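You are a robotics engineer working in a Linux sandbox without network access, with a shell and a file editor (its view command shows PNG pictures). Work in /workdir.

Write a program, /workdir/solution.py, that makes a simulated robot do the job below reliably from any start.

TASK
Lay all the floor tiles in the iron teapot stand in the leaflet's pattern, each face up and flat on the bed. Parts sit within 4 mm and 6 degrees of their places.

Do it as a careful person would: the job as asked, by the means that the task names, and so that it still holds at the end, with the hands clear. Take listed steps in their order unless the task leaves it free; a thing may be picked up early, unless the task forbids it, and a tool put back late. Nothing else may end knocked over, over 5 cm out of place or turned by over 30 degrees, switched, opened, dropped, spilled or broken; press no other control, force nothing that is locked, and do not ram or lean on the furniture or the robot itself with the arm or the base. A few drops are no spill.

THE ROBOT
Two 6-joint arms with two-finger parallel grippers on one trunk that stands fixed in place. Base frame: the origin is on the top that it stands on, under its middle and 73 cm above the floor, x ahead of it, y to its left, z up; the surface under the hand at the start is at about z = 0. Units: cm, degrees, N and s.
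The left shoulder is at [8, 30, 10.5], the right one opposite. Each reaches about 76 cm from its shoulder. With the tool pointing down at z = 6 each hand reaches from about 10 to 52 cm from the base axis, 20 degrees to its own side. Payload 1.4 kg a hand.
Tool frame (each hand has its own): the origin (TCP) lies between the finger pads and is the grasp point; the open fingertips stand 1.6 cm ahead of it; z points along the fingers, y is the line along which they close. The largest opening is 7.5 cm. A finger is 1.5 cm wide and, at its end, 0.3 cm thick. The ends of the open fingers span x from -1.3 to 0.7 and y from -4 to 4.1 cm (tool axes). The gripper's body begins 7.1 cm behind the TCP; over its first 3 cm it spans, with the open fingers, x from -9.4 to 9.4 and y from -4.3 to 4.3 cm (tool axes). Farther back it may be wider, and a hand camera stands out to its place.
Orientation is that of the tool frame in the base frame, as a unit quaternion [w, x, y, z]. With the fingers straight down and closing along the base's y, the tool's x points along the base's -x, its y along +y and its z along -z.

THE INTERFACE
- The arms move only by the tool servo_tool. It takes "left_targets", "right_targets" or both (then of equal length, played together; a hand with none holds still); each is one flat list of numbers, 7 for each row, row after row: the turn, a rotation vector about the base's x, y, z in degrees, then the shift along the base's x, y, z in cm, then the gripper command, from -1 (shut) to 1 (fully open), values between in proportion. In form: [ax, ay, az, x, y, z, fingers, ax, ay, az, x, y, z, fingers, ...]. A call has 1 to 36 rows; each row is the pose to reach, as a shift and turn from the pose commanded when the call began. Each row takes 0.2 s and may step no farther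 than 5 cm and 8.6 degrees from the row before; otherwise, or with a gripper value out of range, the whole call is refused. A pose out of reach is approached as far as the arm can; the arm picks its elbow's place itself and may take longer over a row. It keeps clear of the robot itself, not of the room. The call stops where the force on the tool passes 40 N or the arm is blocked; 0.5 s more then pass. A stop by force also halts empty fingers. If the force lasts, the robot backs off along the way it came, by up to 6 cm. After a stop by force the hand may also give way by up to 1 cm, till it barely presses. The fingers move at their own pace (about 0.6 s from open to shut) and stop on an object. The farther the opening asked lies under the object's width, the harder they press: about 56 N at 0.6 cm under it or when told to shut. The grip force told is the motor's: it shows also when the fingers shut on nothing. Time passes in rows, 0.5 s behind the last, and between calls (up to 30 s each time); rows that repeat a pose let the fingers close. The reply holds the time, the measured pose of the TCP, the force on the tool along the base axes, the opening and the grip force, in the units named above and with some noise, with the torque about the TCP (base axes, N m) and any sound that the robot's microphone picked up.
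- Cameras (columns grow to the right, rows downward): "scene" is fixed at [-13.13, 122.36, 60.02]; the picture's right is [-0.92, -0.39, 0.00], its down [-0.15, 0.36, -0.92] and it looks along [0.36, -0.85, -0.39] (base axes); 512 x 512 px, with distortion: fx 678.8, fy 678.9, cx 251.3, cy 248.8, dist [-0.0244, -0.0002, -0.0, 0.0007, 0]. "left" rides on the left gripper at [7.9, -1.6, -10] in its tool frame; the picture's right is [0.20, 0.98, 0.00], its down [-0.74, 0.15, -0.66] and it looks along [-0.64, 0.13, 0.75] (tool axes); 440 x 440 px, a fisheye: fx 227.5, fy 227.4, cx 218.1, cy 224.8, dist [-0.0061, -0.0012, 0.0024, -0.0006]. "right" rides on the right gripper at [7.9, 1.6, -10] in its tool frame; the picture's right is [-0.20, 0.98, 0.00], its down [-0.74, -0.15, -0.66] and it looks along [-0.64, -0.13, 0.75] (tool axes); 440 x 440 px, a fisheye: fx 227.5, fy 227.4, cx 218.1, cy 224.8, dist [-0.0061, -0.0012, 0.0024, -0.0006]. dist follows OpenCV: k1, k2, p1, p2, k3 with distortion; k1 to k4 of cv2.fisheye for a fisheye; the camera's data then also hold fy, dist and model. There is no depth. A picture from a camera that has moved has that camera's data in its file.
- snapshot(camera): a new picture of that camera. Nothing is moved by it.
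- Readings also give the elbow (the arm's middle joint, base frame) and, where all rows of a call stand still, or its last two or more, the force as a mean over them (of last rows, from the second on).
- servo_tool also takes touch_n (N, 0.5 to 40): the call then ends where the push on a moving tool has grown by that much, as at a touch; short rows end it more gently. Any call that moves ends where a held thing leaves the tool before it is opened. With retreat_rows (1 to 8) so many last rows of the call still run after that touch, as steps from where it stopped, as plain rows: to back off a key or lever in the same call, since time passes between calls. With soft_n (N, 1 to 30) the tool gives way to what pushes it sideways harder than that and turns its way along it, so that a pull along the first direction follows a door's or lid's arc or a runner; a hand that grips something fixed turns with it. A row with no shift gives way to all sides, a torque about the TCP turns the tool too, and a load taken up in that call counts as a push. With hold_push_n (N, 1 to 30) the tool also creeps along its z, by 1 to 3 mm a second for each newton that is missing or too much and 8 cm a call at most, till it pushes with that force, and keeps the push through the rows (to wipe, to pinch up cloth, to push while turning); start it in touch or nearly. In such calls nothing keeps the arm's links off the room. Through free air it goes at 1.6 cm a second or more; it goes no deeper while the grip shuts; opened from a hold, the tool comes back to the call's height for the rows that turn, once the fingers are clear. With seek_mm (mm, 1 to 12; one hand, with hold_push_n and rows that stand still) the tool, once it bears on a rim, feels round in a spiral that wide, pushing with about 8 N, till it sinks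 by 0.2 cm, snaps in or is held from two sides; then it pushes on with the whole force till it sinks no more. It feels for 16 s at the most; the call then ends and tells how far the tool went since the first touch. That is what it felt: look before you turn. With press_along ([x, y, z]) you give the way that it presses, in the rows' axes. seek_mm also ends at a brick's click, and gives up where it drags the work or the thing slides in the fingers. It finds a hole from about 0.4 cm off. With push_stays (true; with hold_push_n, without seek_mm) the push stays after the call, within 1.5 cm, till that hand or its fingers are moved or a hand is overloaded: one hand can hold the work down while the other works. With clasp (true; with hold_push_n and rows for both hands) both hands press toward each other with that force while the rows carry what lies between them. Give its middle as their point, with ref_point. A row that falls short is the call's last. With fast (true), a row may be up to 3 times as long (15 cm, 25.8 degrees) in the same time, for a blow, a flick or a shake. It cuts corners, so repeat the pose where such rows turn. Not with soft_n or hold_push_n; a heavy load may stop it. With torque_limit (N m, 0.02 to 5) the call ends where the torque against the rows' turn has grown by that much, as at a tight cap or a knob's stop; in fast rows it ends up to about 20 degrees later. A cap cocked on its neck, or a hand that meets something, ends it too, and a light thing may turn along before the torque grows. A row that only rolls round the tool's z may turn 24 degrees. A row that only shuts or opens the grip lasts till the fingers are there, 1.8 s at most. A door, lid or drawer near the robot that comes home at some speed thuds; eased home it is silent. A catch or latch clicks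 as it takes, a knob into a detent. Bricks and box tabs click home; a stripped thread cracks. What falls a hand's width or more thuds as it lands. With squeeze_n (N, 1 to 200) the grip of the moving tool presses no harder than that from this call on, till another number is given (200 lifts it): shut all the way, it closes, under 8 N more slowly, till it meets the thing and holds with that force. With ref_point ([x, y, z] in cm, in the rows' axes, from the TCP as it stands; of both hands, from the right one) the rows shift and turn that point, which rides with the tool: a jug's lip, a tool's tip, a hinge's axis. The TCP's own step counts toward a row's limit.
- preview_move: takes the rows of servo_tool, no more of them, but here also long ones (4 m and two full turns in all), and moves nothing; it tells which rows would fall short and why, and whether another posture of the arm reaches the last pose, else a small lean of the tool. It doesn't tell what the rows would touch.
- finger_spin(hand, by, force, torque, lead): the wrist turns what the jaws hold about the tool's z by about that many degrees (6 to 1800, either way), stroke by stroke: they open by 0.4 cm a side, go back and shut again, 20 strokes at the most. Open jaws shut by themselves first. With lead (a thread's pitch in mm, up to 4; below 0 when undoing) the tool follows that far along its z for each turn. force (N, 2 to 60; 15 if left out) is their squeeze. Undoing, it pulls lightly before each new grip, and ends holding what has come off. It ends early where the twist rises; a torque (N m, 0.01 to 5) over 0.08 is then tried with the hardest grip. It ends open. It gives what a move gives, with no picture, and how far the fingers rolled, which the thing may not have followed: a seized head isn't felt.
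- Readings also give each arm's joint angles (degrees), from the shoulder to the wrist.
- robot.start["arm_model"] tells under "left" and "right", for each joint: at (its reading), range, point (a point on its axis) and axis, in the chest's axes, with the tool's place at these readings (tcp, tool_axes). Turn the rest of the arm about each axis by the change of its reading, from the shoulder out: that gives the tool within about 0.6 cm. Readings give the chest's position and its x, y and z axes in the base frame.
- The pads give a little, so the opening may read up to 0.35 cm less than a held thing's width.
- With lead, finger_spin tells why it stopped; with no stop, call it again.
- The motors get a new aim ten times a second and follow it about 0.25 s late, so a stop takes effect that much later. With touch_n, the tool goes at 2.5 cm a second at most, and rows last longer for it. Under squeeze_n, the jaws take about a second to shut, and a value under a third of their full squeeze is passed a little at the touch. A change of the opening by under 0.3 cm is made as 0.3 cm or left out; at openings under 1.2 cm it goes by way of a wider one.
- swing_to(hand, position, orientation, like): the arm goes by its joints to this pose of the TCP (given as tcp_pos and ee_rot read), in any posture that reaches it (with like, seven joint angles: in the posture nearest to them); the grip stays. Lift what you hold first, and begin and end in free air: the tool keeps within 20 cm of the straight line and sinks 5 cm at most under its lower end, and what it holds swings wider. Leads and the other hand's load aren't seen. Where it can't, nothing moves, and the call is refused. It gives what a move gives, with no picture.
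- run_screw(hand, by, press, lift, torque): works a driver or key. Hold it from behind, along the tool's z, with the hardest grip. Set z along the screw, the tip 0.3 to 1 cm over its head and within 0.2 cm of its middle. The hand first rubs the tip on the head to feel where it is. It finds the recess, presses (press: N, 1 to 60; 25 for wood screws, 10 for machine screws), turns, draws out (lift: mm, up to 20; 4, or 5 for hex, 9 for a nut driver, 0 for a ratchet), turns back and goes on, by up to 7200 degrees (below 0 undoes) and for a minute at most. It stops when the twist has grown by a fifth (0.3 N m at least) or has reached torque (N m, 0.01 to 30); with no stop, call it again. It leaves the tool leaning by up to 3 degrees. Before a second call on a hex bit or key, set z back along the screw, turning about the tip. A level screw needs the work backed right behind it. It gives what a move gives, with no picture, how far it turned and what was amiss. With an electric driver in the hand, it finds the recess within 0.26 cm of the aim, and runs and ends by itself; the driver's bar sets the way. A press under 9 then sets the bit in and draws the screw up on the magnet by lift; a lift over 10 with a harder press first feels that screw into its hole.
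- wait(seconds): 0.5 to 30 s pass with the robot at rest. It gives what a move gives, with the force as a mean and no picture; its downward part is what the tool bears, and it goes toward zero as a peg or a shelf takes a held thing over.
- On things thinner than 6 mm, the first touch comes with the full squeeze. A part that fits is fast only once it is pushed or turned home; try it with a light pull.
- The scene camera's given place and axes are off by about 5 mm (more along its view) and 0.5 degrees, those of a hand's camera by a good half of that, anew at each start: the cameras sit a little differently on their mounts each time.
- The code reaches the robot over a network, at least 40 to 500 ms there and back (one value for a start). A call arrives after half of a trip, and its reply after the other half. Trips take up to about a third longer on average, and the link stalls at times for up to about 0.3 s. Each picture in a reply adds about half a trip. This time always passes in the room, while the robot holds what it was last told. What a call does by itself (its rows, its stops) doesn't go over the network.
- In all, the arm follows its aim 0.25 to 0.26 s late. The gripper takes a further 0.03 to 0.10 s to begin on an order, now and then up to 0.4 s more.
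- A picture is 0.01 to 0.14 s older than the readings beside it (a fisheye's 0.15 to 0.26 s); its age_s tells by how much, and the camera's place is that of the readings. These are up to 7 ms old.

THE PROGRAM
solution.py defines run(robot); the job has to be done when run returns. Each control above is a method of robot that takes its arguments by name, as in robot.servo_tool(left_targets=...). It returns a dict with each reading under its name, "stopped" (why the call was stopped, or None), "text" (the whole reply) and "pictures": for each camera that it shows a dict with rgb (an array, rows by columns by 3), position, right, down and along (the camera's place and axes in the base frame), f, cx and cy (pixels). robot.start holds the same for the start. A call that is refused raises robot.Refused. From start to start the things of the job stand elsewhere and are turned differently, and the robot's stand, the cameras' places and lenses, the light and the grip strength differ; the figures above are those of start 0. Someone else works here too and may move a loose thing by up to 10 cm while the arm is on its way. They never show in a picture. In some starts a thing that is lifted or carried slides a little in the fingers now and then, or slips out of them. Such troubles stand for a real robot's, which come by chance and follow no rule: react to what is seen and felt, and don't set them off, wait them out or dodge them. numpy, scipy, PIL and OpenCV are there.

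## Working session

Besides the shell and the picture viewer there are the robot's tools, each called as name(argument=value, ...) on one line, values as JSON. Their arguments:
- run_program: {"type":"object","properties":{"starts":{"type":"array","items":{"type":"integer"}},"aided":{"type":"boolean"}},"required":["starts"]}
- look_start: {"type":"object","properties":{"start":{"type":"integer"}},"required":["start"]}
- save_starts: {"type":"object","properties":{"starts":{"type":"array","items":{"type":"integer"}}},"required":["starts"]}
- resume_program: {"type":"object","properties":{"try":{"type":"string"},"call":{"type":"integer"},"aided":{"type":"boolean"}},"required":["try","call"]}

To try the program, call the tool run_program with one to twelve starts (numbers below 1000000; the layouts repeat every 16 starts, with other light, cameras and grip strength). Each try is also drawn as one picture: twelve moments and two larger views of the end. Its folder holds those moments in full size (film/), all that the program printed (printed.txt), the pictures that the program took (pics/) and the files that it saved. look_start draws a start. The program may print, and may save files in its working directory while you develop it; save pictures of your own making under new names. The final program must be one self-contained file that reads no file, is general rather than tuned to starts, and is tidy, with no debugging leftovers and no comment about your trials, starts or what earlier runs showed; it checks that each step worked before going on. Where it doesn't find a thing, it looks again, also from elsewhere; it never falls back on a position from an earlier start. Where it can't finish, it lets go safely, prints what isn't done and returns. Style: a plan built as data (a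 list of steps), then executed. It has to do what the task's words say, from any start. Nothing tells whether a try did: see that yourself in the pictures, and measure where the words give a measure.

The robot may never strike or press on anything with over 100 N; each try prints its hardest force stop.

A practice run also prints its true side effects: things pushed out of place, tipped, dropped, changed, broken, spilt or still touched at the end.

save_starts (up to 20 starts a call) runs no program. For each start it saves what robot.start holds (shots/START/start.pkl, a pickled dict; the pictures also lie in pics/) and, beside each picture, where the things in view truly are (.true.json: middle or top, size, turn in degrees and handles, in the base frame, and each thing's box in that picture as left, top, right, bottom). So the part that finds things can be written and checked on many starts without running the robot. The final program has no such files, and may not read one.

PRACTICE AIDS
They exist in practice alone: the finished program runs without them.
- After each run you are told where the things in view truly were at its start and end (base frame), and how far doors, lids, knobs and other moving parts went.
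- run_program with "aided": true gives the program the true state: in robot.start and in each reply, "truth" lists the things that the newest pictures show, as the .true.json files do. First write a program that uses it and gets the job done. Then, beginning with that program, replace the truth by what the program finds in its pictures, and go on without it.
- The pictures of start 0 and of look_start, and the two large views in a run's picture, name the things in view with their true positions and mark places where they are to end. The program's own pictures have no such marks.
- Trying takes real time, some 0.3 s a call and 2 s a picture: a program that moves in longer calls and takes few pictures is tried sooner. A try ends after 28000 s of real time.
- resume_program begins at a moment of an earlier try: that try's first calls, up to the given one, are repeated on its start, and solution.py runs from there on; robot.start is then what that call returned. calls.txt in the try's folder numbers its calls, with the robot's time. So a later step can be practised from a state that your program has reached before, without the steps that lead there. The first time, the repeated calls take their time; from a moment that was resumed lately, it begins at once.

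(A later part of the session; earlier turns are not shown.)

```bash
cd /workdir && cat src/50_world.py
```

```text
# ------------------------------------------------------------------------------------ the world

def doubts(across, up, tilt, yaw):
    """Standard deviations of a pose, given in cm and degrees."""
    return np.array([across, across, up, tilt * DEG, tilt * DEG, yaw * DEG])


# An arm's errors: camera mount, base, and each joint's offset, sag, backlash and passing wobble.
WOBBLE = np.array([0.07, 0.06, 0.06, 0.1, 0.1, 0.15]) * DEG
ARM_USUAL = np.r_[np.zeros(18), 0, 0.4, 0.1, 1.0, 0.5, 0, 0.1, 0.05, 0.03, 0.06, 0.09, 0.19,
                  np.zeros(6)] * DEG
ARM_DOUBT = np.r_[doubts(0.35, 0.6, 0.4, 0.4), doubts(0.15, 0.4, 0.7, 0.1),
                  np.array([1, 1, 1.2, 2.5, 2.5, 4]) * DEG, np.full(6, 0.5 * DEG), np.full(6, 0.04 * DEG), WOBBLE]
MODEL_DOUBT = doubts(0.01, 0.02, 0.15, 0.05)
LYING = doubts(5.0, 0.005, 0.02, 40)
CLOSE_UP = 28  # a picture from as near as this overrules what was known


@dataclass(eq=False)
class Thing:
    """A tile or the stand. Its pose is kept relative to what bears it: table, stand or arm."""
    kind: Kind
    part: np.ndarray
    bearer: object = None
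    anchor: np.ndarray = None
    trust: int = 0
    seen_in: View = None
    nearest: float = np.inf


class World:
    """What is known of the things and of the arms' errors, kept in one Kalman filter."""

    def __init__(self, robot, arms):
        self.robot, self.arms, self.things = robot, arms, []
        self.lenses = {arm: Lens(robot.start["pictures"][arm.name]) for arm in arms}
        self.parts = {arm: np.arange(36) + 36 * n for n, arm in enumerate(arms)}
        self.state, self.spread = np.tile(ARM_USUAL, 2), np.diag(np.tile(ARM_DOUBT, 2) ** 2)
        self.last_joints = {arm: arm.joints for arm in arms}
        self.leaflet, self.belief, self.counted = None, 1.0, False

    @property
    def stand(self):
        stands = [thing for thing in self.things if thing.kind is STAND]
        return max(stands, key=lambda thing: thing.trust, default=None)

    @property
    def tiles(self):
        return [thing for thing in self.things if thing.kind is not STAND]

    @property
    def laid(self):
        return [tile for tile in self.tiles if tile.bearer is self.stand]

    def missing(self):
        found = Counter(tile.kind for tile in self.tiles if tile.trust > 1)
        return Counter(slot.kind for slot in PATTERN) - found

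    def hand(self, arm, q=None, drive=0.0, change=0.0):
        """The true pose of a hand: as it stands, or at the joint angles q."""
        if q is None:
            q, drive = arm.joints, arm.drive()
        _, base, offset, sag, backlash, wobble = (self.state + change)[self.parts[arm]].reshape(6, 6)
        true = q + offset + sag * loads(q) - backlash * drive + wobble
        return shift(arm.base) @ twist(base) @ shift(-arm.base) @ arm.hand(true)

    def mount(self, arm, change=0.0):
        return arm.mount @ twist((self.state + change)[self.parts[arm][:6]])

    def camera(self, view, change=0.0):
        return self.hand(view.arm, view.joints, view.drive, change) @ self.mount(view.arm, change)

    def pose(self, thing, change=0.0):
        local = thing.anchor @ twist((self.state + change)[thing.part])
        if isinstance(thing.bearer, Arm):
            return self.hand(thing.bearer, change=change) @ local
        return self.pose(thing.bearer, change) @ local if thing.bearer else local

    def put(self, thing, frame, doubt, bearer=None):
        """Starts afresh with a thing's pose."""
        self.state[thing.part] = self.spread[thing.part] = self.spread[:, thing.part] = 0
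        thing.bearer, thing.anchor = bearer, np.eye(4)
        thing.anchor = inv(self.pose(thing)) @ frame
        self.loosen(thing, doubt)

    def loosen(self, thing, doubt):
        self.spread[thing.part, thing.part] += doubt ** 2

    def forget(self, thing):
        self.things = [other for other in self.things if other is not thing]

    def new_thing(self, kind):
        taken = {thing.part[0] for thing in self.things}
        first = next(n for n in range(72, len(self.state) + 6, 6) if n not in taken)
        if first == len(self.state):
            self.state, self.spread = np.pad(self.state, (0, 6)), np.pad(self.spread, (0, 6))
        return Thing(kind, first + np.arange(6))

    def rates(self, predict, parts, frame):
        """How a predicted pose, seen from the frame, changes with the filter's numbers."""
        index, rates = np.unique(np.concatenate(parts)), np.zeros((6, len(self.state)))

        def moved(part):
            return untwist(inv(frame) @ predict(np.bincount(index, part, len(self.state))))
        rates[:, index] = slope(moved, len(index))
        return rates

    def measure(self, view, edges, predict, parts, accept, start=None, **options):
        """Fits a thing's edges near their predicted place and, if all agrees, learns from it."""
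        predicted = predict(0.0)
        rates = self.rates(predict, parts, predicted if start is None else start)
        spread = near = rates @ self.spread @ rates.T + np.diag(MODEL_DOUBT ** 2)
        if start is not None:
            slips = view.trace(edges, start, ())[3]
            near = inv(inv(spread + np.diag(LYING ** 2)) + slips.T @ slips / (2 * len(slips) + 1))
            near += np.diag(doubts(0.04 * edges.points.max(), 0, 0, 2) ** 2)
        seen = view.fit(edges, predicted if start is None else start, near, **options)
        if not seen or not accept(seen):
            return False
        miss = untwist(inv(seen.pose) @ predicted)
        curvature, pull = self.belief * seen.curvature, self.belief * seen.pull
        gain = inv(np.eye(6) + curvature @ spread)
        step = gain @ (pull - curvature @ miss)
        left = miss + spread @ step
        if step @ spread @ step + left @ curvature @ left - 2 * pull @ left > 30:
            return False
        reach = self.spread @ rates.T
        self.state += reach @ step
        self.spread -= reach @ gain @ curvature @ reach.T
        self.spread = (self.spread + self.spread.T) / 2
        return True

    def blockers(self, view, thing):
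        """The solids that may hide part of a thing, posed before the camera."""
        found, place = [], self.pose(thing)
        for other in self.things:
            frame = self.pose(other)
            if other is not thing and (other.bearer is view.arm or apart(frame, place)
                                       < thing.kind.radius + other.kind.radius + 4):
                solids = STAND_PARTS if other.kind is STAND else [other.kind.solid]
                margin = 0.2 if other.bearer is view.arm else -0.02
                found += [(inv(view.camera) @ frame, solid, margin) for solid in solids]
        return found

    def sight(self, view, thing, start=None):
        """Tries to make out a thing in a picture, where it is thought to be or at start."""
        kind, blockers = thing.kind, self.blockers(view, thing)

        def accept(seen):
            top = apply(seen.pose, kind.top)
            shown = view.shows(top, blockers)
            needed = 0.6 + (0.02 if thing.bearer is self.stand else 0.06) * seen.doubt
            if seen.support < (min(needed, 0.72) if thing.trust else 0.8) or not shown.any():
                return False
            pixels = view.lens.project(top[shown])
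            unclear = norm(seen.pose[:3, 3]) < 17 or np.median(sample(view.rgb, pixels).max(1)) > 248
            if kind is STAND or (thing.trust and unclear):  # in the hand's shade, or overexposed
                return True
            tone = sample(view.tone, pixels).mean(0)
            misses = {other: norm((tone - other.tone) * [1, 1.3, 3]) for other in (STAND, *TILES)}
            plain = thing.trust or np.mean(sample(view.colours, pixels) == kind.colour) > 0.65
            return plain and misses[kind] < min(misses.values()) + 0.12

        parts = [self.parts[view.arm], thing.part, getattr(thing.bearer, "part", thing.part)]
        inset = None if kind is STAND else kind.edges.points - 0.25 * kind.edges.second
        distance = norm((self.pose(thing) - view.camera)[:3, 3])
        if not self.measure(view, kind.edges,
                            lambda change: inv(self.camera(view, change)) @ self.pose(thing, change),
                            parts, accept, start, blockers=blockers, inset=inset, faintest=1 if thing.bearer or kind is STAND else 4,
                            most_doubt=max(5, 150 / distance) if start is None and not thing.bearer else 40):
            return False
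        thing.seen_in, thing.trust, view.camera = view, thing.trust + 1, self.camera(view)
        thing.nearest = min(thing.nearest, distance)
        return True

    def picture(self, arm):
        return View(arm, self.lenses[arm], self.robot.snapshot(camera=arm.name)["pictures"][arm.name]["rgb"])

    def look(self, arm):
        view = self.picture(arm)
        self.study(view)
        return view

    def learn(self, views):
        """Learns the arms' errors and the things' places from the first pictures."""
        for view in views[1::3]:
            self.find_fingers(view)
        self.belief = 0.05
        for arm in self.arms:
            self.calibrate([view for view in views if view.arm is arm])
        for view in views:
            self.study(view)
        if not self.stand:
            raise Trouble("the stand isn't to be seen")
        self.find_leaflet(views)
        self.belief, self.things = 1.0, [self.stand]
        for view in views:
            self.study(view)

    def calibrate(self, views):
        """Studies an arm's pictures in several orders, as a false find at the outset misleads."""
        before, outcomes = (self.state, self.spread), []
        for first in (2, 3, 5, 9):
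            self.state, self.spread, self.things = *map(np.copy, before), []
            for view in views[first:] + views[:first] + views[first:first + 1]:
                self.study(view)
            sightings = sum(thing.trust for thing in self.things if thing.trust > 2)
            outcomes.append((sightings, self.state, self.spread))
        _, self.state, self.spread = max(outcomes, key=lambda outcome: outcome[0])
        self.things = []

    def study(self, view):
        """Updates the known things from a picture, adds new ones and forgets those that are gone."""
        arm, wobble = view.arm, self.parts[view.arm][-6:]
        kept = 0.9 * np.exp(-norm(view.joints - self.last_joints[arm]) / (25 * DEG))
        self.last_joints[arm] = view.joints
        self.state[wobble] *= kept
        self.spread[wobble] *= kept
        self.spread[:, wobble] *= kept
        self.spread[wobble, wobble] += (1 - kept ** 2) * WOBBLE ** 2
        view.place(self.camera(view), self.mount(arm))
        for thing in sorted(self.things, key=lambda thing: (
                thing.bearer is not arm, thing.kind is not STAND, apart(self.pose(thing), view.camera))):
            if self.top_colours(view, thing).size > 0.15 * len(thing.kind.top):
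                self.sight(view, thing)
        unseen = [thing for thing in self.things if thing.seen_in is not view and not thing.bearer]
        for tile in unseen:
            if tile.kind is not STAND and (self.top_colours(view, tile) == TABLE).sum() > 0.7 * len(tile.kind.top):
                tile.trust = 0 if apart(self.pose(tile), view.camera) < CLOSE_UP else tile.trust - 1
        self.discover(view)
        for thing in unseen:
            if thing.seen_in is not view and thing.trust < 3:
                thing.trust -= len(self.top_colours(view, thing)) == len(thing.kind.top)
        self.things = [thing for thing in self.things if thing.trust > 0]

    def top_colours(self, view, thing):
        """The colours that a picture shows where a thing's top should be in sight."""
        top = apply(inv(view.camera) @ self.pose(thing), thing.kind.top)
        shown = view.shows(top)
        if shown.any():
            shown = view.shows(top, self.blockers(view, thing) if thing.kind is not STAND else ())
        return sample(view.colours, view.lens.project(top))[shown]

    def unexplained(self, view):
        """The part of a picture that shows none of the tiles made out in it."""
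        rest = view.clear.copy()
        for tile in self.tiles:
            if tile.seen_in is view or tile.bearer is view.arm:
                for z in np.linspace(-THICK, 0, 4):
                    border = view.pixels(apply(self.pose(tile), tile.kind.border + z * Z))
                    cv2.fillPoly(rest, [np.rint(border).astype(np.int32)], 0)
        return cv2.erode(rest, np.ones((3, 3)))

    def discover(self, view):
        """Looks for a thing in each patch of colour that no known thing explains."""
        down = np.maximum(-view.lens.rays @ view.camera[2, :3], 0.01)
        areas = ((view.camera[2, 3] - THICK) / view.lens.focal[0]) ** 2 / down ** 3
        near = (view.camera[2, 3] / down < 85) & (down > 0.33)
        for kind in (STAND, *TILES):
            if self.shows_stand(view) if kind is STAND else not self.wants(kind):
                continue
            rest, size = self.unexplained(view), ConvexHull(kind.outline).volume
            patches, count = ndimage.label(ndimage.binary_opening(
                (view.colours == kind.colour) & near & (rest > 0)))
            sizes = ndimage.sum(areas, patches, np.arange(count) + 1) / size
            fringes = ndimage.grey_dilation(patches, 13) * (patches == 0) * view.clear
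            bare = ndimage.sum((view.colours == TABLE) - 0.2, fringes, np.arange(count) + 1) > 0
            for number in np.flatnonzero(bare & (sizes > (0.1 if kind is STAND else 0.35)) & (sizes < 5)) + 1:
                others = (view.colours != TABLE) * 1.3 - 1 if kind is STAND else -1
                self.adopt(view, kind, view.match(kind, np.where(patches == number, 1, others) * rest, 0.0))

    def shows_stand(self, view):
        return self.stand and (self.stand.seen_in is view or sum(tile.seen_in is view for tile in self.laid) > 1)

    def wants(self, kind):
        return not self.counted or kind in self.missing()

    def adopt(self, view, kind, frame):
        """Takes a find for a known thing that lies near it, or else for a new one."""
        start = inv(view.camera) @ frame
        rings = apply(start, np.array([kind.ring, kind.ring + kind.height * Z]))
        around = sample(view.colours, view.lens.project(rings))[:, view.shows(rings[0])]
        bare = (around == TABLE).any(0)
        if bare.sum() < max(0.35 * len(kind.ring), 0.55 * len(bare)) or not self.on_open_table(frame, view):
            return
        for thing in sorted(self.things, key=lambda thing: apart(self.pose(thing), frame)):
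            if thing.kind is kind and thing.seen_in is not view and apart(self.pose(thing), frame) < 6:
                if self.sight(view, thing, inv(view.camera) @ kind.turned_like(frame, self.pose(thing))):
                    return
        thing = self.new_thing(kind)
        self.put(thing, frame, LYING)
        rivals = [other for other in self.things if not other.bearer
                  and gap(self.outline(other), self.outline(thing)) < -0.6]
        if any(other.seen_in is view or norm(start[:3, 3]) > max(other.nearest, CLOSE_UP)
               or (other.kind is STAND and other.trust > 2) for other in rivals if kind is not STAND):
            return
        if any(other.seen_in is view and other.kind is STAND for other in rivals):
            return
        if self.sight(view, thing, start):
            if self.stand in rivals:
                self.shift_stand(view, self.pose(thing))
            else:
                self.things = [other for other in self.things if other not in rivals] + [thing]

    def shift_stand(self, view, frame):
        """Takes note that the stand has been moved, with the tiles in it."""
        self.put(self.stand, STAND.turned_like(frame, self.pose(self.stand)), doubts(0.15, 0.005, 0.02, 0.5))
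        self.sight(view, self.stand)
        for tile in self.laid:
            self.loosen(tile, doubts(0.1, 0, 0, 1))

    def on_open_table(self, frame, view):
        """Whether a place is off the robot's feet, the stand's handles and the leaflet."""
        point = frame[None, :3, 3] + THICK * Z
        if any(apart(frame, shift(foot)) < 6.5 for foot in [0 * X, *(arm.base for arm in self.arms)]):
            return False
        if self.stand and self.stand.trust > 1:
            local = apply(inv(self.pose(self.stand)), point)[:, :2]
            if abs(local[0, 0]) > 12 and outside(faces(HANDLES), local)[0] < 0:
                return False
        return self.leaflet is None or not hides(faces(apply(self.leaflet, LEAFLET)),
                                                 view.camera[:3, 3], point, 1.5)[0]

    def find_leaflet(self, views):
        """Finds the leaflet, behind the stand, by its white paper and its nine pictures."""
        spots = np.array(list(product(np.arange(-23, 24, 2.0), np.arange(-0.09, 0.88, 0.06))))
        paper = ((abs(spots[:, 0]) < 21) & (spots[:, 1] > 0)
                 & (abs(spots[:, None] - LEAFLET_PICTURES) > [5.5, 0.085]).any(2).all(1))
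        points = np.c_[spots[:, 0], 15.3 * spots[:, 1], 26.5 * spots[:, 1], np.ones(len(spots))]
        best = self.pose(self.stand)
        best = best @ level(0, 0, np.pi * (best[:2, 1] @ best[:2, 3] < 0)) @ shift(22 * Y)
        for view in views:
            view.camera = self.camera(view)
        views = sorted(views, key=lambda view: -view.shows(points @ (inv(view.camera) @ best)[:3].T).sum())
        for steps in np.array([[2.4, 2.2, 6 * DEG], [0.3, 0.4, 1 * DEG]]):
            frames = np.array([best @ level(*steps * n)
                               for n in product(range(-9, 10), range(-6, 7), range(-5, 6))])
            cloud, scores = points @ frames[:, :3].transpose(0, 2, 1), 0
            for view in views[:5]:
                white = blur(view.clear * (2.0 * (view.colours == LIGHT) - 1), steps[0] + 1)
                scores += sample(white, view.pixels(cloud)) @ (paper - paper.mean()) / len(paper)
            best = frames[scores.argmax()]
        self.leaflet_score = scores.max()
        self.leaflet = best if scores.max() > 0.2 else None

    def outline(self, thing):
        return placed(thing.kind.outline, self.pose(thing))

    def find_fingers(self, view):
        """Learns where the camera sits on the hand from the outline of the open fingers."""
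        view.clear = view.lens.clear
        self.measure(view, FINGER_EDGES, lambda change: inv(self.mount(view.arm, change)),
                     [self.parts[view.arm][:6]], lambda seen: seen.support > 0.7)
```

```bash
cd /workdir && cat src/60_motion.py src/70_choices.py
```

```text
# ------------------------------------------------------------------------------------ moving

TRAVEL_HEIGHT = 5.2
# The arm as chains of balls: link, first and last centre in the link's frame, radius.
BALLS = [(0, (0, 0, 0), (0, 0, 26.4), 4.0), (1, (-5.8, 0, 1.4), (0, 0, 25.2), 3.8),
         (3, (0, 0, 0), (-5.2, 0, 0), 3.8), (4, (4.5, 0, 15), (4.5, 0, 11), 3.5),
         (4, (-1, 3, 9.6), (8.2, 3, 9.6), 1.4), (4, (-1, -3, 9.6), (8.2, -3, 9.6), 1.4),
         (4, (-7.8, -1.6, 11.2), (-7.8, 1.6, 11.2), 1.8)]


def chain(first, last, radius):
    """Rows of centre and radius of balls that overlap along a line."""
    centres = np.linspace(first, last, int(norm(np.subtract(last, first)) / radius) + 2)
    return np.c_[centres, np.full(len(centres), radius)]


TRUNK = np.vstack([chain((-1.2, 0, 10.5), (-15.9, 0, 54.5), 2.5), chain((0, 0, 4), (0, 0, 8), 4.0),
                   [0, 0, 1, 5.4], chain((6, 30, 1), (6, 30, 6), 4.2), chain((6, -30, 1), (6, -30, 6), 4.2)])


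def above(hand):
    return shift((TRAVEL_HEIGHT - hand[2, 3]) * Z) @ hand


class Mover:
    """Moves the hands to true poses, clear of everything that is known."""

    def __init__(self, world):
        self.world = world

    def joints_for(self, arm, target):
        """The joint angles that truly bring a hand to the pose, or None."""
        q = arm.solve(target)
        for _ in range(3):
            if not np.isnan(q).any():
                q = arm.solve(target @ inv(self.world.hand(arm, q)) @ arm.hand(q))
        return q if np.all((JOINT_LOW <= q) & (q <= JOINT_HIGH)) else None

    def balls(self, arm, q):
        links = [*arm.links(q)[:4], self.world.hand(arm, q)]
        return np.vstack([chain(*apply(links[link], np.array(ends)), radius)
                          for link, *ends, radius in BALLS])

    def gauge(self, arm, ignore=()):
        """A function of joint angles and opening that tells how much room the arm has to spare."""
        world = self.world
        other = next(other for other in world.arms if other is not arm)
        round_ones = np.vstack([TRUNK, self.balls(other, other.parked)])
        solids = [(np.array([[0, 0, 1, 0]]), 0.1)]
        load = [apply(inv(world.hand(arm)) @ world.pose(tile), tile.kind.corners)
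                for tile in world.tiles if tile.bearer is arm and tile not in ignore]
        for thing in world.things:
            if thing not in ignore and thing.bearer is not arm:
                shapes = [thing.kind.solid] + [faces(raised(HANDLES, 0, RIM))] * (thing.kind is STAND)
                solids += [(planes @ inv(world.pose(thing)), 0.15) for planes in shapes]
        if world.leaflet is not None:
            solids += [(planes @ inv(world.leaflet), 1.2)
                       for planes in (faces(LEAFLET), np.array([[0, -1, 0, LEAFLET[:, 1].max()]]))]

        def room(q, opening):
            if q is None:
                return -np.inf
            cuts = np.hstack([finger_cuts(opening, side) for side in (1, -1)])
            tips = np.vstack([*cuts, *(cuts[1:] + cuts[:-1]) / 2, *load])
            balls = np.vstack([self.balls(arm, q)[4:], np.c_[apply(world.hand(arm, q), tips), 0 * tips[:, 0]]])
            centres, radii = balls[:, :3], balls[:, 3]
            spare = (norm(centres[:, None] - round_ones[:, :3], axis=2) - round_ones[:, 3]).min(1) - 0.5
            spare = np.min([spare, *(outside(planes, centres) - margin for planes, margin in solids)], axis=0)
            return min((spare - radii).min(), 2 * arm.own_room(q))
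        return room

    def sweep(self, arm, start, end):
        """Joint angles along the way between two postures, the fingertips changing height evenly."""
        way = np.linspace(start, end, int(abs(end - start).sum() / (2.5 * DEG)) + 2)
        hands = np.array([arm.hand(q) for q in way])
        hands[:, 2, 3] = np.linspace(hands[0, 2, 3], hands[-1, 2, 3], len(way))
        even = np.array([arm.solve(hand) for hand in hands])
        return np.clip(np.where(np.isnan(even), way, even), JOINT_LOW - 2 * DEG, JOINT_HIGH + 2 * DEG)

    def follow(self, arm, hands):
        """Plays as few of these closely spaced poses as the limit on a row allows."""
        rows = [arm.aim]
        for hand, ahead in zip(hands, hands[1:]):
            step = untwist(inv(rows[-1]) @ ahead)
            if norm(step[:3]) > 3.5 or norm(step[3:]) > 8 * DEG:
                rows.append(hand)
        arm.play(rows[1:] + [hands[-1]] * 3)

    def swing(self, arm, end):
        """Goes to a posture by the simplest way that has room."""
        start, room = arm.commanded(), self.gauge(arm)
        enough = min(0.5, room(start, arm.grip) - 0.3, room(end, arm.grip) - 0.3)
        best = (-np.inf, None)
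        for stops in [[], *([arm.posture(q[0], out, up, roll=q[5]) for q in (start, end)]
                            for out, up in [(34, 6), (26, 6), (21, 7), (18, 10), (26, 16)])]:
            stops = [start, *stops, end]
            way = np.vstack([self.sweep(arm, a, b) for a, b in zip(stops, stops[1:])])
            best = max(best, (min(room(q, arm.grip) for q in way), way), key=lambda pair: pair[0])
            if best[0] >= enough:
                break
        if best[0] < min(enough, -0.3):
            raise Trouble(f"the {arm.name} arm has no free way")
        self.follow(arm, [arm.hand(q) for q in best[1]])

    def reach(self, arm, target):
        q = self.joints_for(arm, target)
        if q is None:
            raise Trouble(f"a pose is out of the {arm.name} arm's reach")
        return q

    def travel(self, arm, target):
        """Brings a hand to a pose in free air, with the other arm out of the way."""
        for other in self.world.arms:
            if other is not arm:
                self.park(other)
        self.swing(arm, self.reach(arm, target))

    def park(self, arm):
        if abs(arm.joints - arm.parked).max() > 3 * DEG:
            self.lift_off(arm)
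            self.swing(arm, arm.parked)

    def glide(self, arm, end, pace=1.0):
        """Moves the commanded pose straight to its end, by the pace in each row."""
        step = untwist(inv(arm.aim) @ end)
        count = int(max(norm(step[:3]) / pace, norm(step[3:]) / (5 * DEG))) + 1
        arm.play([arm.aim @ twist(step * min(n / count, 1)) for n in range(1, count + 3)])

    def trail(self, arm, way):
        """Follows joint angles closely, by leading each moving joint by what it will trail."""
        lead = 0.8 * stiction(arm.joints) * np.clip((way[-1] - arm.joints) / (0.3 * DEG), -1, 1)
        arm.play([arm.hand(q + lead) for q in [*way, way[-1]]])

    def by_shoulder(self, arm, q, down):
        """The turn of the shoulder that lowers a hand by so much."""
        return SHOULDER * down / (apart(arm.hand(q), shift(arm.base)) - SHOULDER_OUT)

    def sink(self, arm, down):
        """Lowers a hand till it is borne, by the shoulder alone: friction holds the other joints."""
        start = arm.commanded() + stiction(arm.joints) * SHOULDER
        arm.play([arm.hand(start + self.by_shoulder(arm, start, part)) for part in np.linspace(0, down, 5)])
        self.bear_down(arm)

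    def bear_down(self, arm):
        for _ in range(5):
            q, before = arm.commanded(), arm.joints[1]
            q[1] = before + 1.3 * stiction(q)[1] + 0.45 * DEG
            arm.play([arm.hand(q)])
            if arm.joints[1] - before < 0.15 * DEG:
                return

    def shove(self, arm, vector):
        """Moves a hand a little sideways, with its weight taken off what bears it."""
        rates = slope(lambda two: arm.hand(arm.joints + two @ SIDEWAYS)[:2, 3], 2)
        change = solve(rates, vector[:2]) @ SIDEWAYS
        lead = 0.8 * np.clip(change / (0.3 * DEG), -1, 1) - 0.7 * SHOULDER
        start = arm.joints + lead * stiction(arm.joints)
        arm.play([arm.hand(start + part * change) for part in (0, 0.25, 0.5, 0.75, 1)])

    def ease(self, arm):
        """Takes all push away."""
        arm.play([arm.hand(arm.joints - 0.3 * stiction(arm.joints) * SHOULDER)])

    def lift_off(self, arm):
        """Lifts a hand, at first by the shoulder alone, to the height at which it travels."""
        if self.world.hand(arm)[2, 3] < TRAVEL_HEIGHT - 1.2:
            start = arm.joints - stiction(arm.joints) * SHOULDER
            self.glide(arm, arm.hand(start))
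            self.glide(arm, arm.hand(start - self.by_shoulder(arm, start, 1.2)), 0.4)
            q = self.joints_for(arm, above(self.world.hand(arm)))
            self.glide(arm, arm.hand(start - self.by_shoulder(arm, start, 4) if q is None else q))

    def settle(self, arm, q, within=0.04):
        """Brings the joints to rest as near to q as their friction allows."""
        self.glide(arm, arm.hand(q))
        for _ in range(4):
            arm.rock(q)
            if norm((arm.hand(arm.joints) - arm.hand(q))[:3, 3] * [1, 1, 0.5]) < within:
                return


# ------------------------------------------------------------------------------------ choosing

BITE = 0.32  # how far the visible fingertips reach down a tile's side
TIP = 0.25  # the pads end this far beyond the visible fingertips
UPRIGHT, SLANTED = (0, 12, -12), (0, 12, -12, 25, -25, 35, -35, 43)  # the hand's tilt, in degrees


@dataclass(frozen=True)
class Grip:
    """A way to pinch a tile: across its width, or from a triangle's tip to its long side."""
    arm: Arm
    degrees: int
    tilt: int

    def pose(self):
        """The hand in the tile's frame."""
        depth = BITE if self.tilt in UPRIGHT else 1.3 * BITE
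        return level(0, 0, self.degrees * DEG, THICK - depth) @ turn(-self.tilt * DEG * Y)

    def same_as(self, other, kind):
        turned = wrap((self.degrees - other.degrees) * DEG, kind.period)
        return (self.arm, self.tilt) == (other.arm, other.tilt) and abs(turned) < DEG


@dataclass
class Carry:
    """A tile is taken with one grip and set down so that the hand has the other at the goal."""
    tile: Thing
    take: Grip
    leave: Grip
    goal: np.ndarray
    cost: float


@dataclass
class Push:
    """The shut fingers move from a pose along a stroke, and a tile before them."""
    tile: Thing
    arm: Arm
    start: np.ndarray
    stroke: np.ndarray


def width_of(kind):
    return np.ptp(kind.outline[:, 1])


class Chooser:
    """Works out which hand can do what."""

    def __init__(self, world, mover):
        self.world, self.mover = world, mover
        self.table = np.zeros((1, 2))

    def note_table(self):
        """Wherever a thing has lain there is table, and in between too."""
        self.table = np.vstack([self.table, *(self.world.outline(thing)
                                              for thing in self.world.things if thing.trust > 2)])

    def is_free(self, outline, tile, margin):
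        """Whether an outline lies on the table, with a margin to all but the tile."""
        world = self.world
        others = [world.outline(thing) for thing in world.things if thing is not tile]
        others += [placed(HANDLES, world.pose(world.stand)), rectangle(11, 11)]
        others += [rectangle(20, 8) + arm.base[:2] for arm in world.arms]
        if world.leaflet is not None:
            others.append(apply(world.leaflet, LEAFLET[[0, 3, 5, 2]])[:, :2])
        return (outside(faces(self.table), outline).max() < 2
                and all(gap(outline, other) > margin for other in others))

    def reach_of(self, frame):
        return min(apart(frame, shift(arm.base)) for arm in self.world.arms)

    def slack(self, grip, kind, frame, room):
        """How much wider than the tile the fingers can open there; zero if they don't fit."""
        q = self.mover.joints_for(grip.arm, frame @ grip.pose())
        return next((more for more in (1.6, 1.1, 0.7) if room(q, width_of(kind) + more + 0.3) > 0), 0)

    def grips(self, kind, frame, ignore, tilts=UPRIGHT):
        """The possible grips on a tile that lies at the frame, each with its cost."""
        found = {}
        for arm in self.world.arms:
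            room = self.mover.gauge(arm, ignore)
            for degrees, tilt in product(range(0, 360, 90 if kind.period < 2 else 180), tilts):
                grip = Grip(arm, degrees, tilt)
                low, high = (self.mover.joints_for(arm, hand)
                             for hand in (frame @ grip.pose(), above(frame @ grip.pose())))
                slack = low is not None and self.slack(grip, kind, frame, room)
                if slack and room(high, OPEN) > 0:
                    strain = max(0, 50 - low[2] / DEG) / 10 + max(0, abs(low[5]) / DEG - 100) / 10
                    found[grip] = abs(tilt) / 8 + strain - slack + apart(frame, shift(arm.base)) / 30
        return found

    def grips_on(self, tile, tilts=UPRIGHT):
        return self.grips(tile.kind, self.world.pose(tile), [tile], tilts)

    def grips_in(self, slot):
        stand = self.world.stand
        laid = [tile for tile in self.world.tiles if tile.bearer]
        return self.grips(slot.kind, self.world.pose(stand) @ slot.pose, [stand, *laid])

    @staticmethod
    def carries(tile, takes, leaves, goal):
        return [Carry(tile, take, leave, goal, takes[take] + leaves[leave])
                for take, leave in product(takes, leaves) if take.same_as(leave, tile.kind)]

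    def into(self, slot, tiles):
        """The easiest way to carry one of the tiles straight into the slot, or None."""
        leaves = self.grips_in(slot)
        return cheapest([carry for tile in tiles
                         for carry in self.carries(tile, self.grips_on(tile), leaves, slot.pose)])

    def aside(self, tile, takes, wanted=None):
        """A way to a free spot from which the tile can be taken upright, by a wanted grip if given."""
        if not takes:
            return None
        kind, here = tile.kind, self.world.pose(tile)
        pairs = {(take.arm, grip.arm) for take in takes for grip in wanted or takes}
        low, high = self.table.min(0), self.table.max(0)

        def bother(spot):
            stretch = min(max(abs(norm(spot - arm.base[:2]) - 29) for arm in pair) for pair in pairs)
            return max(stretch, 6) + 0.15 * norm(spot - here[:2, 3])
        spots = sorted(np.mgrid[low[0]:high[0]:2.5, low[1]:high[1]:2.5].reshape(2, -1).T, key=bother)
        for spot in spots[:300]:
            if not self.is_free(spot + rectangle(2, 2), tile, 2):
                continue
            found = []
            for yaw in np.arange(0, kind.period - DEG, 30 * DEG):
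                goal = level(*spot, flatten(here)[2] + yaw)
                if self.is_free(placed(kind.outline, goal), tile, 2):
                    leaves = self.grips(kind, goal, [tile], {0} | {take.tilt for take in takes})
                    upright = {grip: cost for grip, cost in leaves.items() if grip.tilt in UPRIGHT}
                    onward = cheapest(self.carries(tile, upright, wanted or upright, None))
                    found += [replace(carry, cost=carry.cost + onward.cost)
                              for carry in self.carries(tile, takes, leaves, goal) if onward]
            if found:
                return cheapest(found)
        return None

    def push(self, tile):
        """A push that frees a tile for the fingers or brings it nearer, or None."""
        outline, here, options = self.world.outline(tile), self.world.pose(tile), []
        for angle, length in product(np.arange(16) * np.pi / 8, (2.5, 5.0)):
            stroke = length * level(0, 0, angle)[:3, 0]
            if all(self.is_free(outline + part * stroke[:2], tile, margin)
                   for part, margin in [(0.3, -0.1), (0.6, -0.1), (1, 0.5)]):
                there = shift(stroke) @ here
                freed = bool(self.grips(tile.kind, there, [tile], SLANTED))
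                options.append((self.reach_of(there) - 3 * freed, stroke))
        for _, stroke in sorted(options, key=lambda option: option[0]):
            behind = outline.mean(0) - np.arange(0, 13, 0.1)[:, None] * unit(stroke[:2])
            tip = behind[np.argmax(outside(faces(outline), behind) > 1.0)]
            for tilt, roll, arm in product((0, 20, 35, 45, 52, 58, 62, 66), (0, 85, -85), self.world.arms):
                start = (level(*tip, bearing(tip - arm.base[:2]), 0.9) @ turn(-tilt * DEG * Y)
                         @ turn(roll * DEG * Z))
                way = [self.mover.joints_for(arm, hand) for hand in
                       (start, shift(3 * Z) @ start, shift(stroke / 2) @ start, shift(stroke) @ start)]
                if all(q is not None for q in way):
                    room = self.mover.gauge(arm, [tile])
                    if all(room(q, 0) > 0 for q in way):
                        return Push(tile, arm, start, stroke)
        return None

    def way_in(self, slot, arm):
        """Where a tile is to enter its slot: clear of its neighbours, leaving room for the rest."""
        world = self.world
        to_stand = inv(world.pose(world.stand))
        outline = placed(slot.kind.outline, slot.pose)
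        others = [(placed(tile.kind.outline, to_stand @ world.pose(tile)), BED + THICK)
                  for tile in world.tiles if tile.bearer is world.stand] + [(part, RIM) for part in RIM_PARTS]
        others = [(other, top) for other, top in others if gap(outline, other) < 0.9]
        toward = (to_stand @ shift(arm.base) - slot.pose)[:3, 3]
        drift = unit(toward[:2]) * (toward[2] - 0.6) / (norm(toward[:2]) - SHOULDER_OUT)  # as it sinks 1 cm
        wanted = slot.outward * {RED_FLOWER: 0.12, SHORT: 0.05}.get(slot.kind, 0) - (BITE + TIP) * drift
        clear = 0.3 if slot.kind in PACKING else 0.2

        def cost(offset):
            tight = [max(0.0, clear - gap(outline + offset + (slot.mouth - top) * drift, other))
                     for other, top in others]
            return 6 * norm(tight) ** 2 + norm(offset - wanted) ** 2
        best = minimize(cost, wanted, method="Powell", options={"xtol": 0.01}).x
        return world.pose(world.stand) @ shift([*best.clip(-0.6, 0.6), slot.mouth - BED]) @ slot.pose

    def viewpoints(self, point, rolls=(0, 70, -70)):
        """Arms and postures from which a camera sees the point, the nearest first."""
        arms = sorted(self.world.arms, key=lambda arm: abs(norm(point - arm.base) - 30))
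        rooms = {arm: self.mover.gauge(arm) for arm in arms}
        for (distance, tilt), arm, roll in product([(7, 0), (8, 20), (12, 35), (22, 45), (35, 55)], arms, rolls):
            hand = (level(*point[:2], bearing(point - arm.base), point[2]) @ turn(-tilt * DEG * Y)
                    @ turn(roll * DEG * Z) @ shift([3, 0, distance]))
            q = self.mover.joints_for(arm, hand)
            if rooms[arm](q, OPEN) > 0.5:
                yield arm, hand


def cheapest(carries):
    return min(carries, key=lambda carry: carry.cost, default=None)
```

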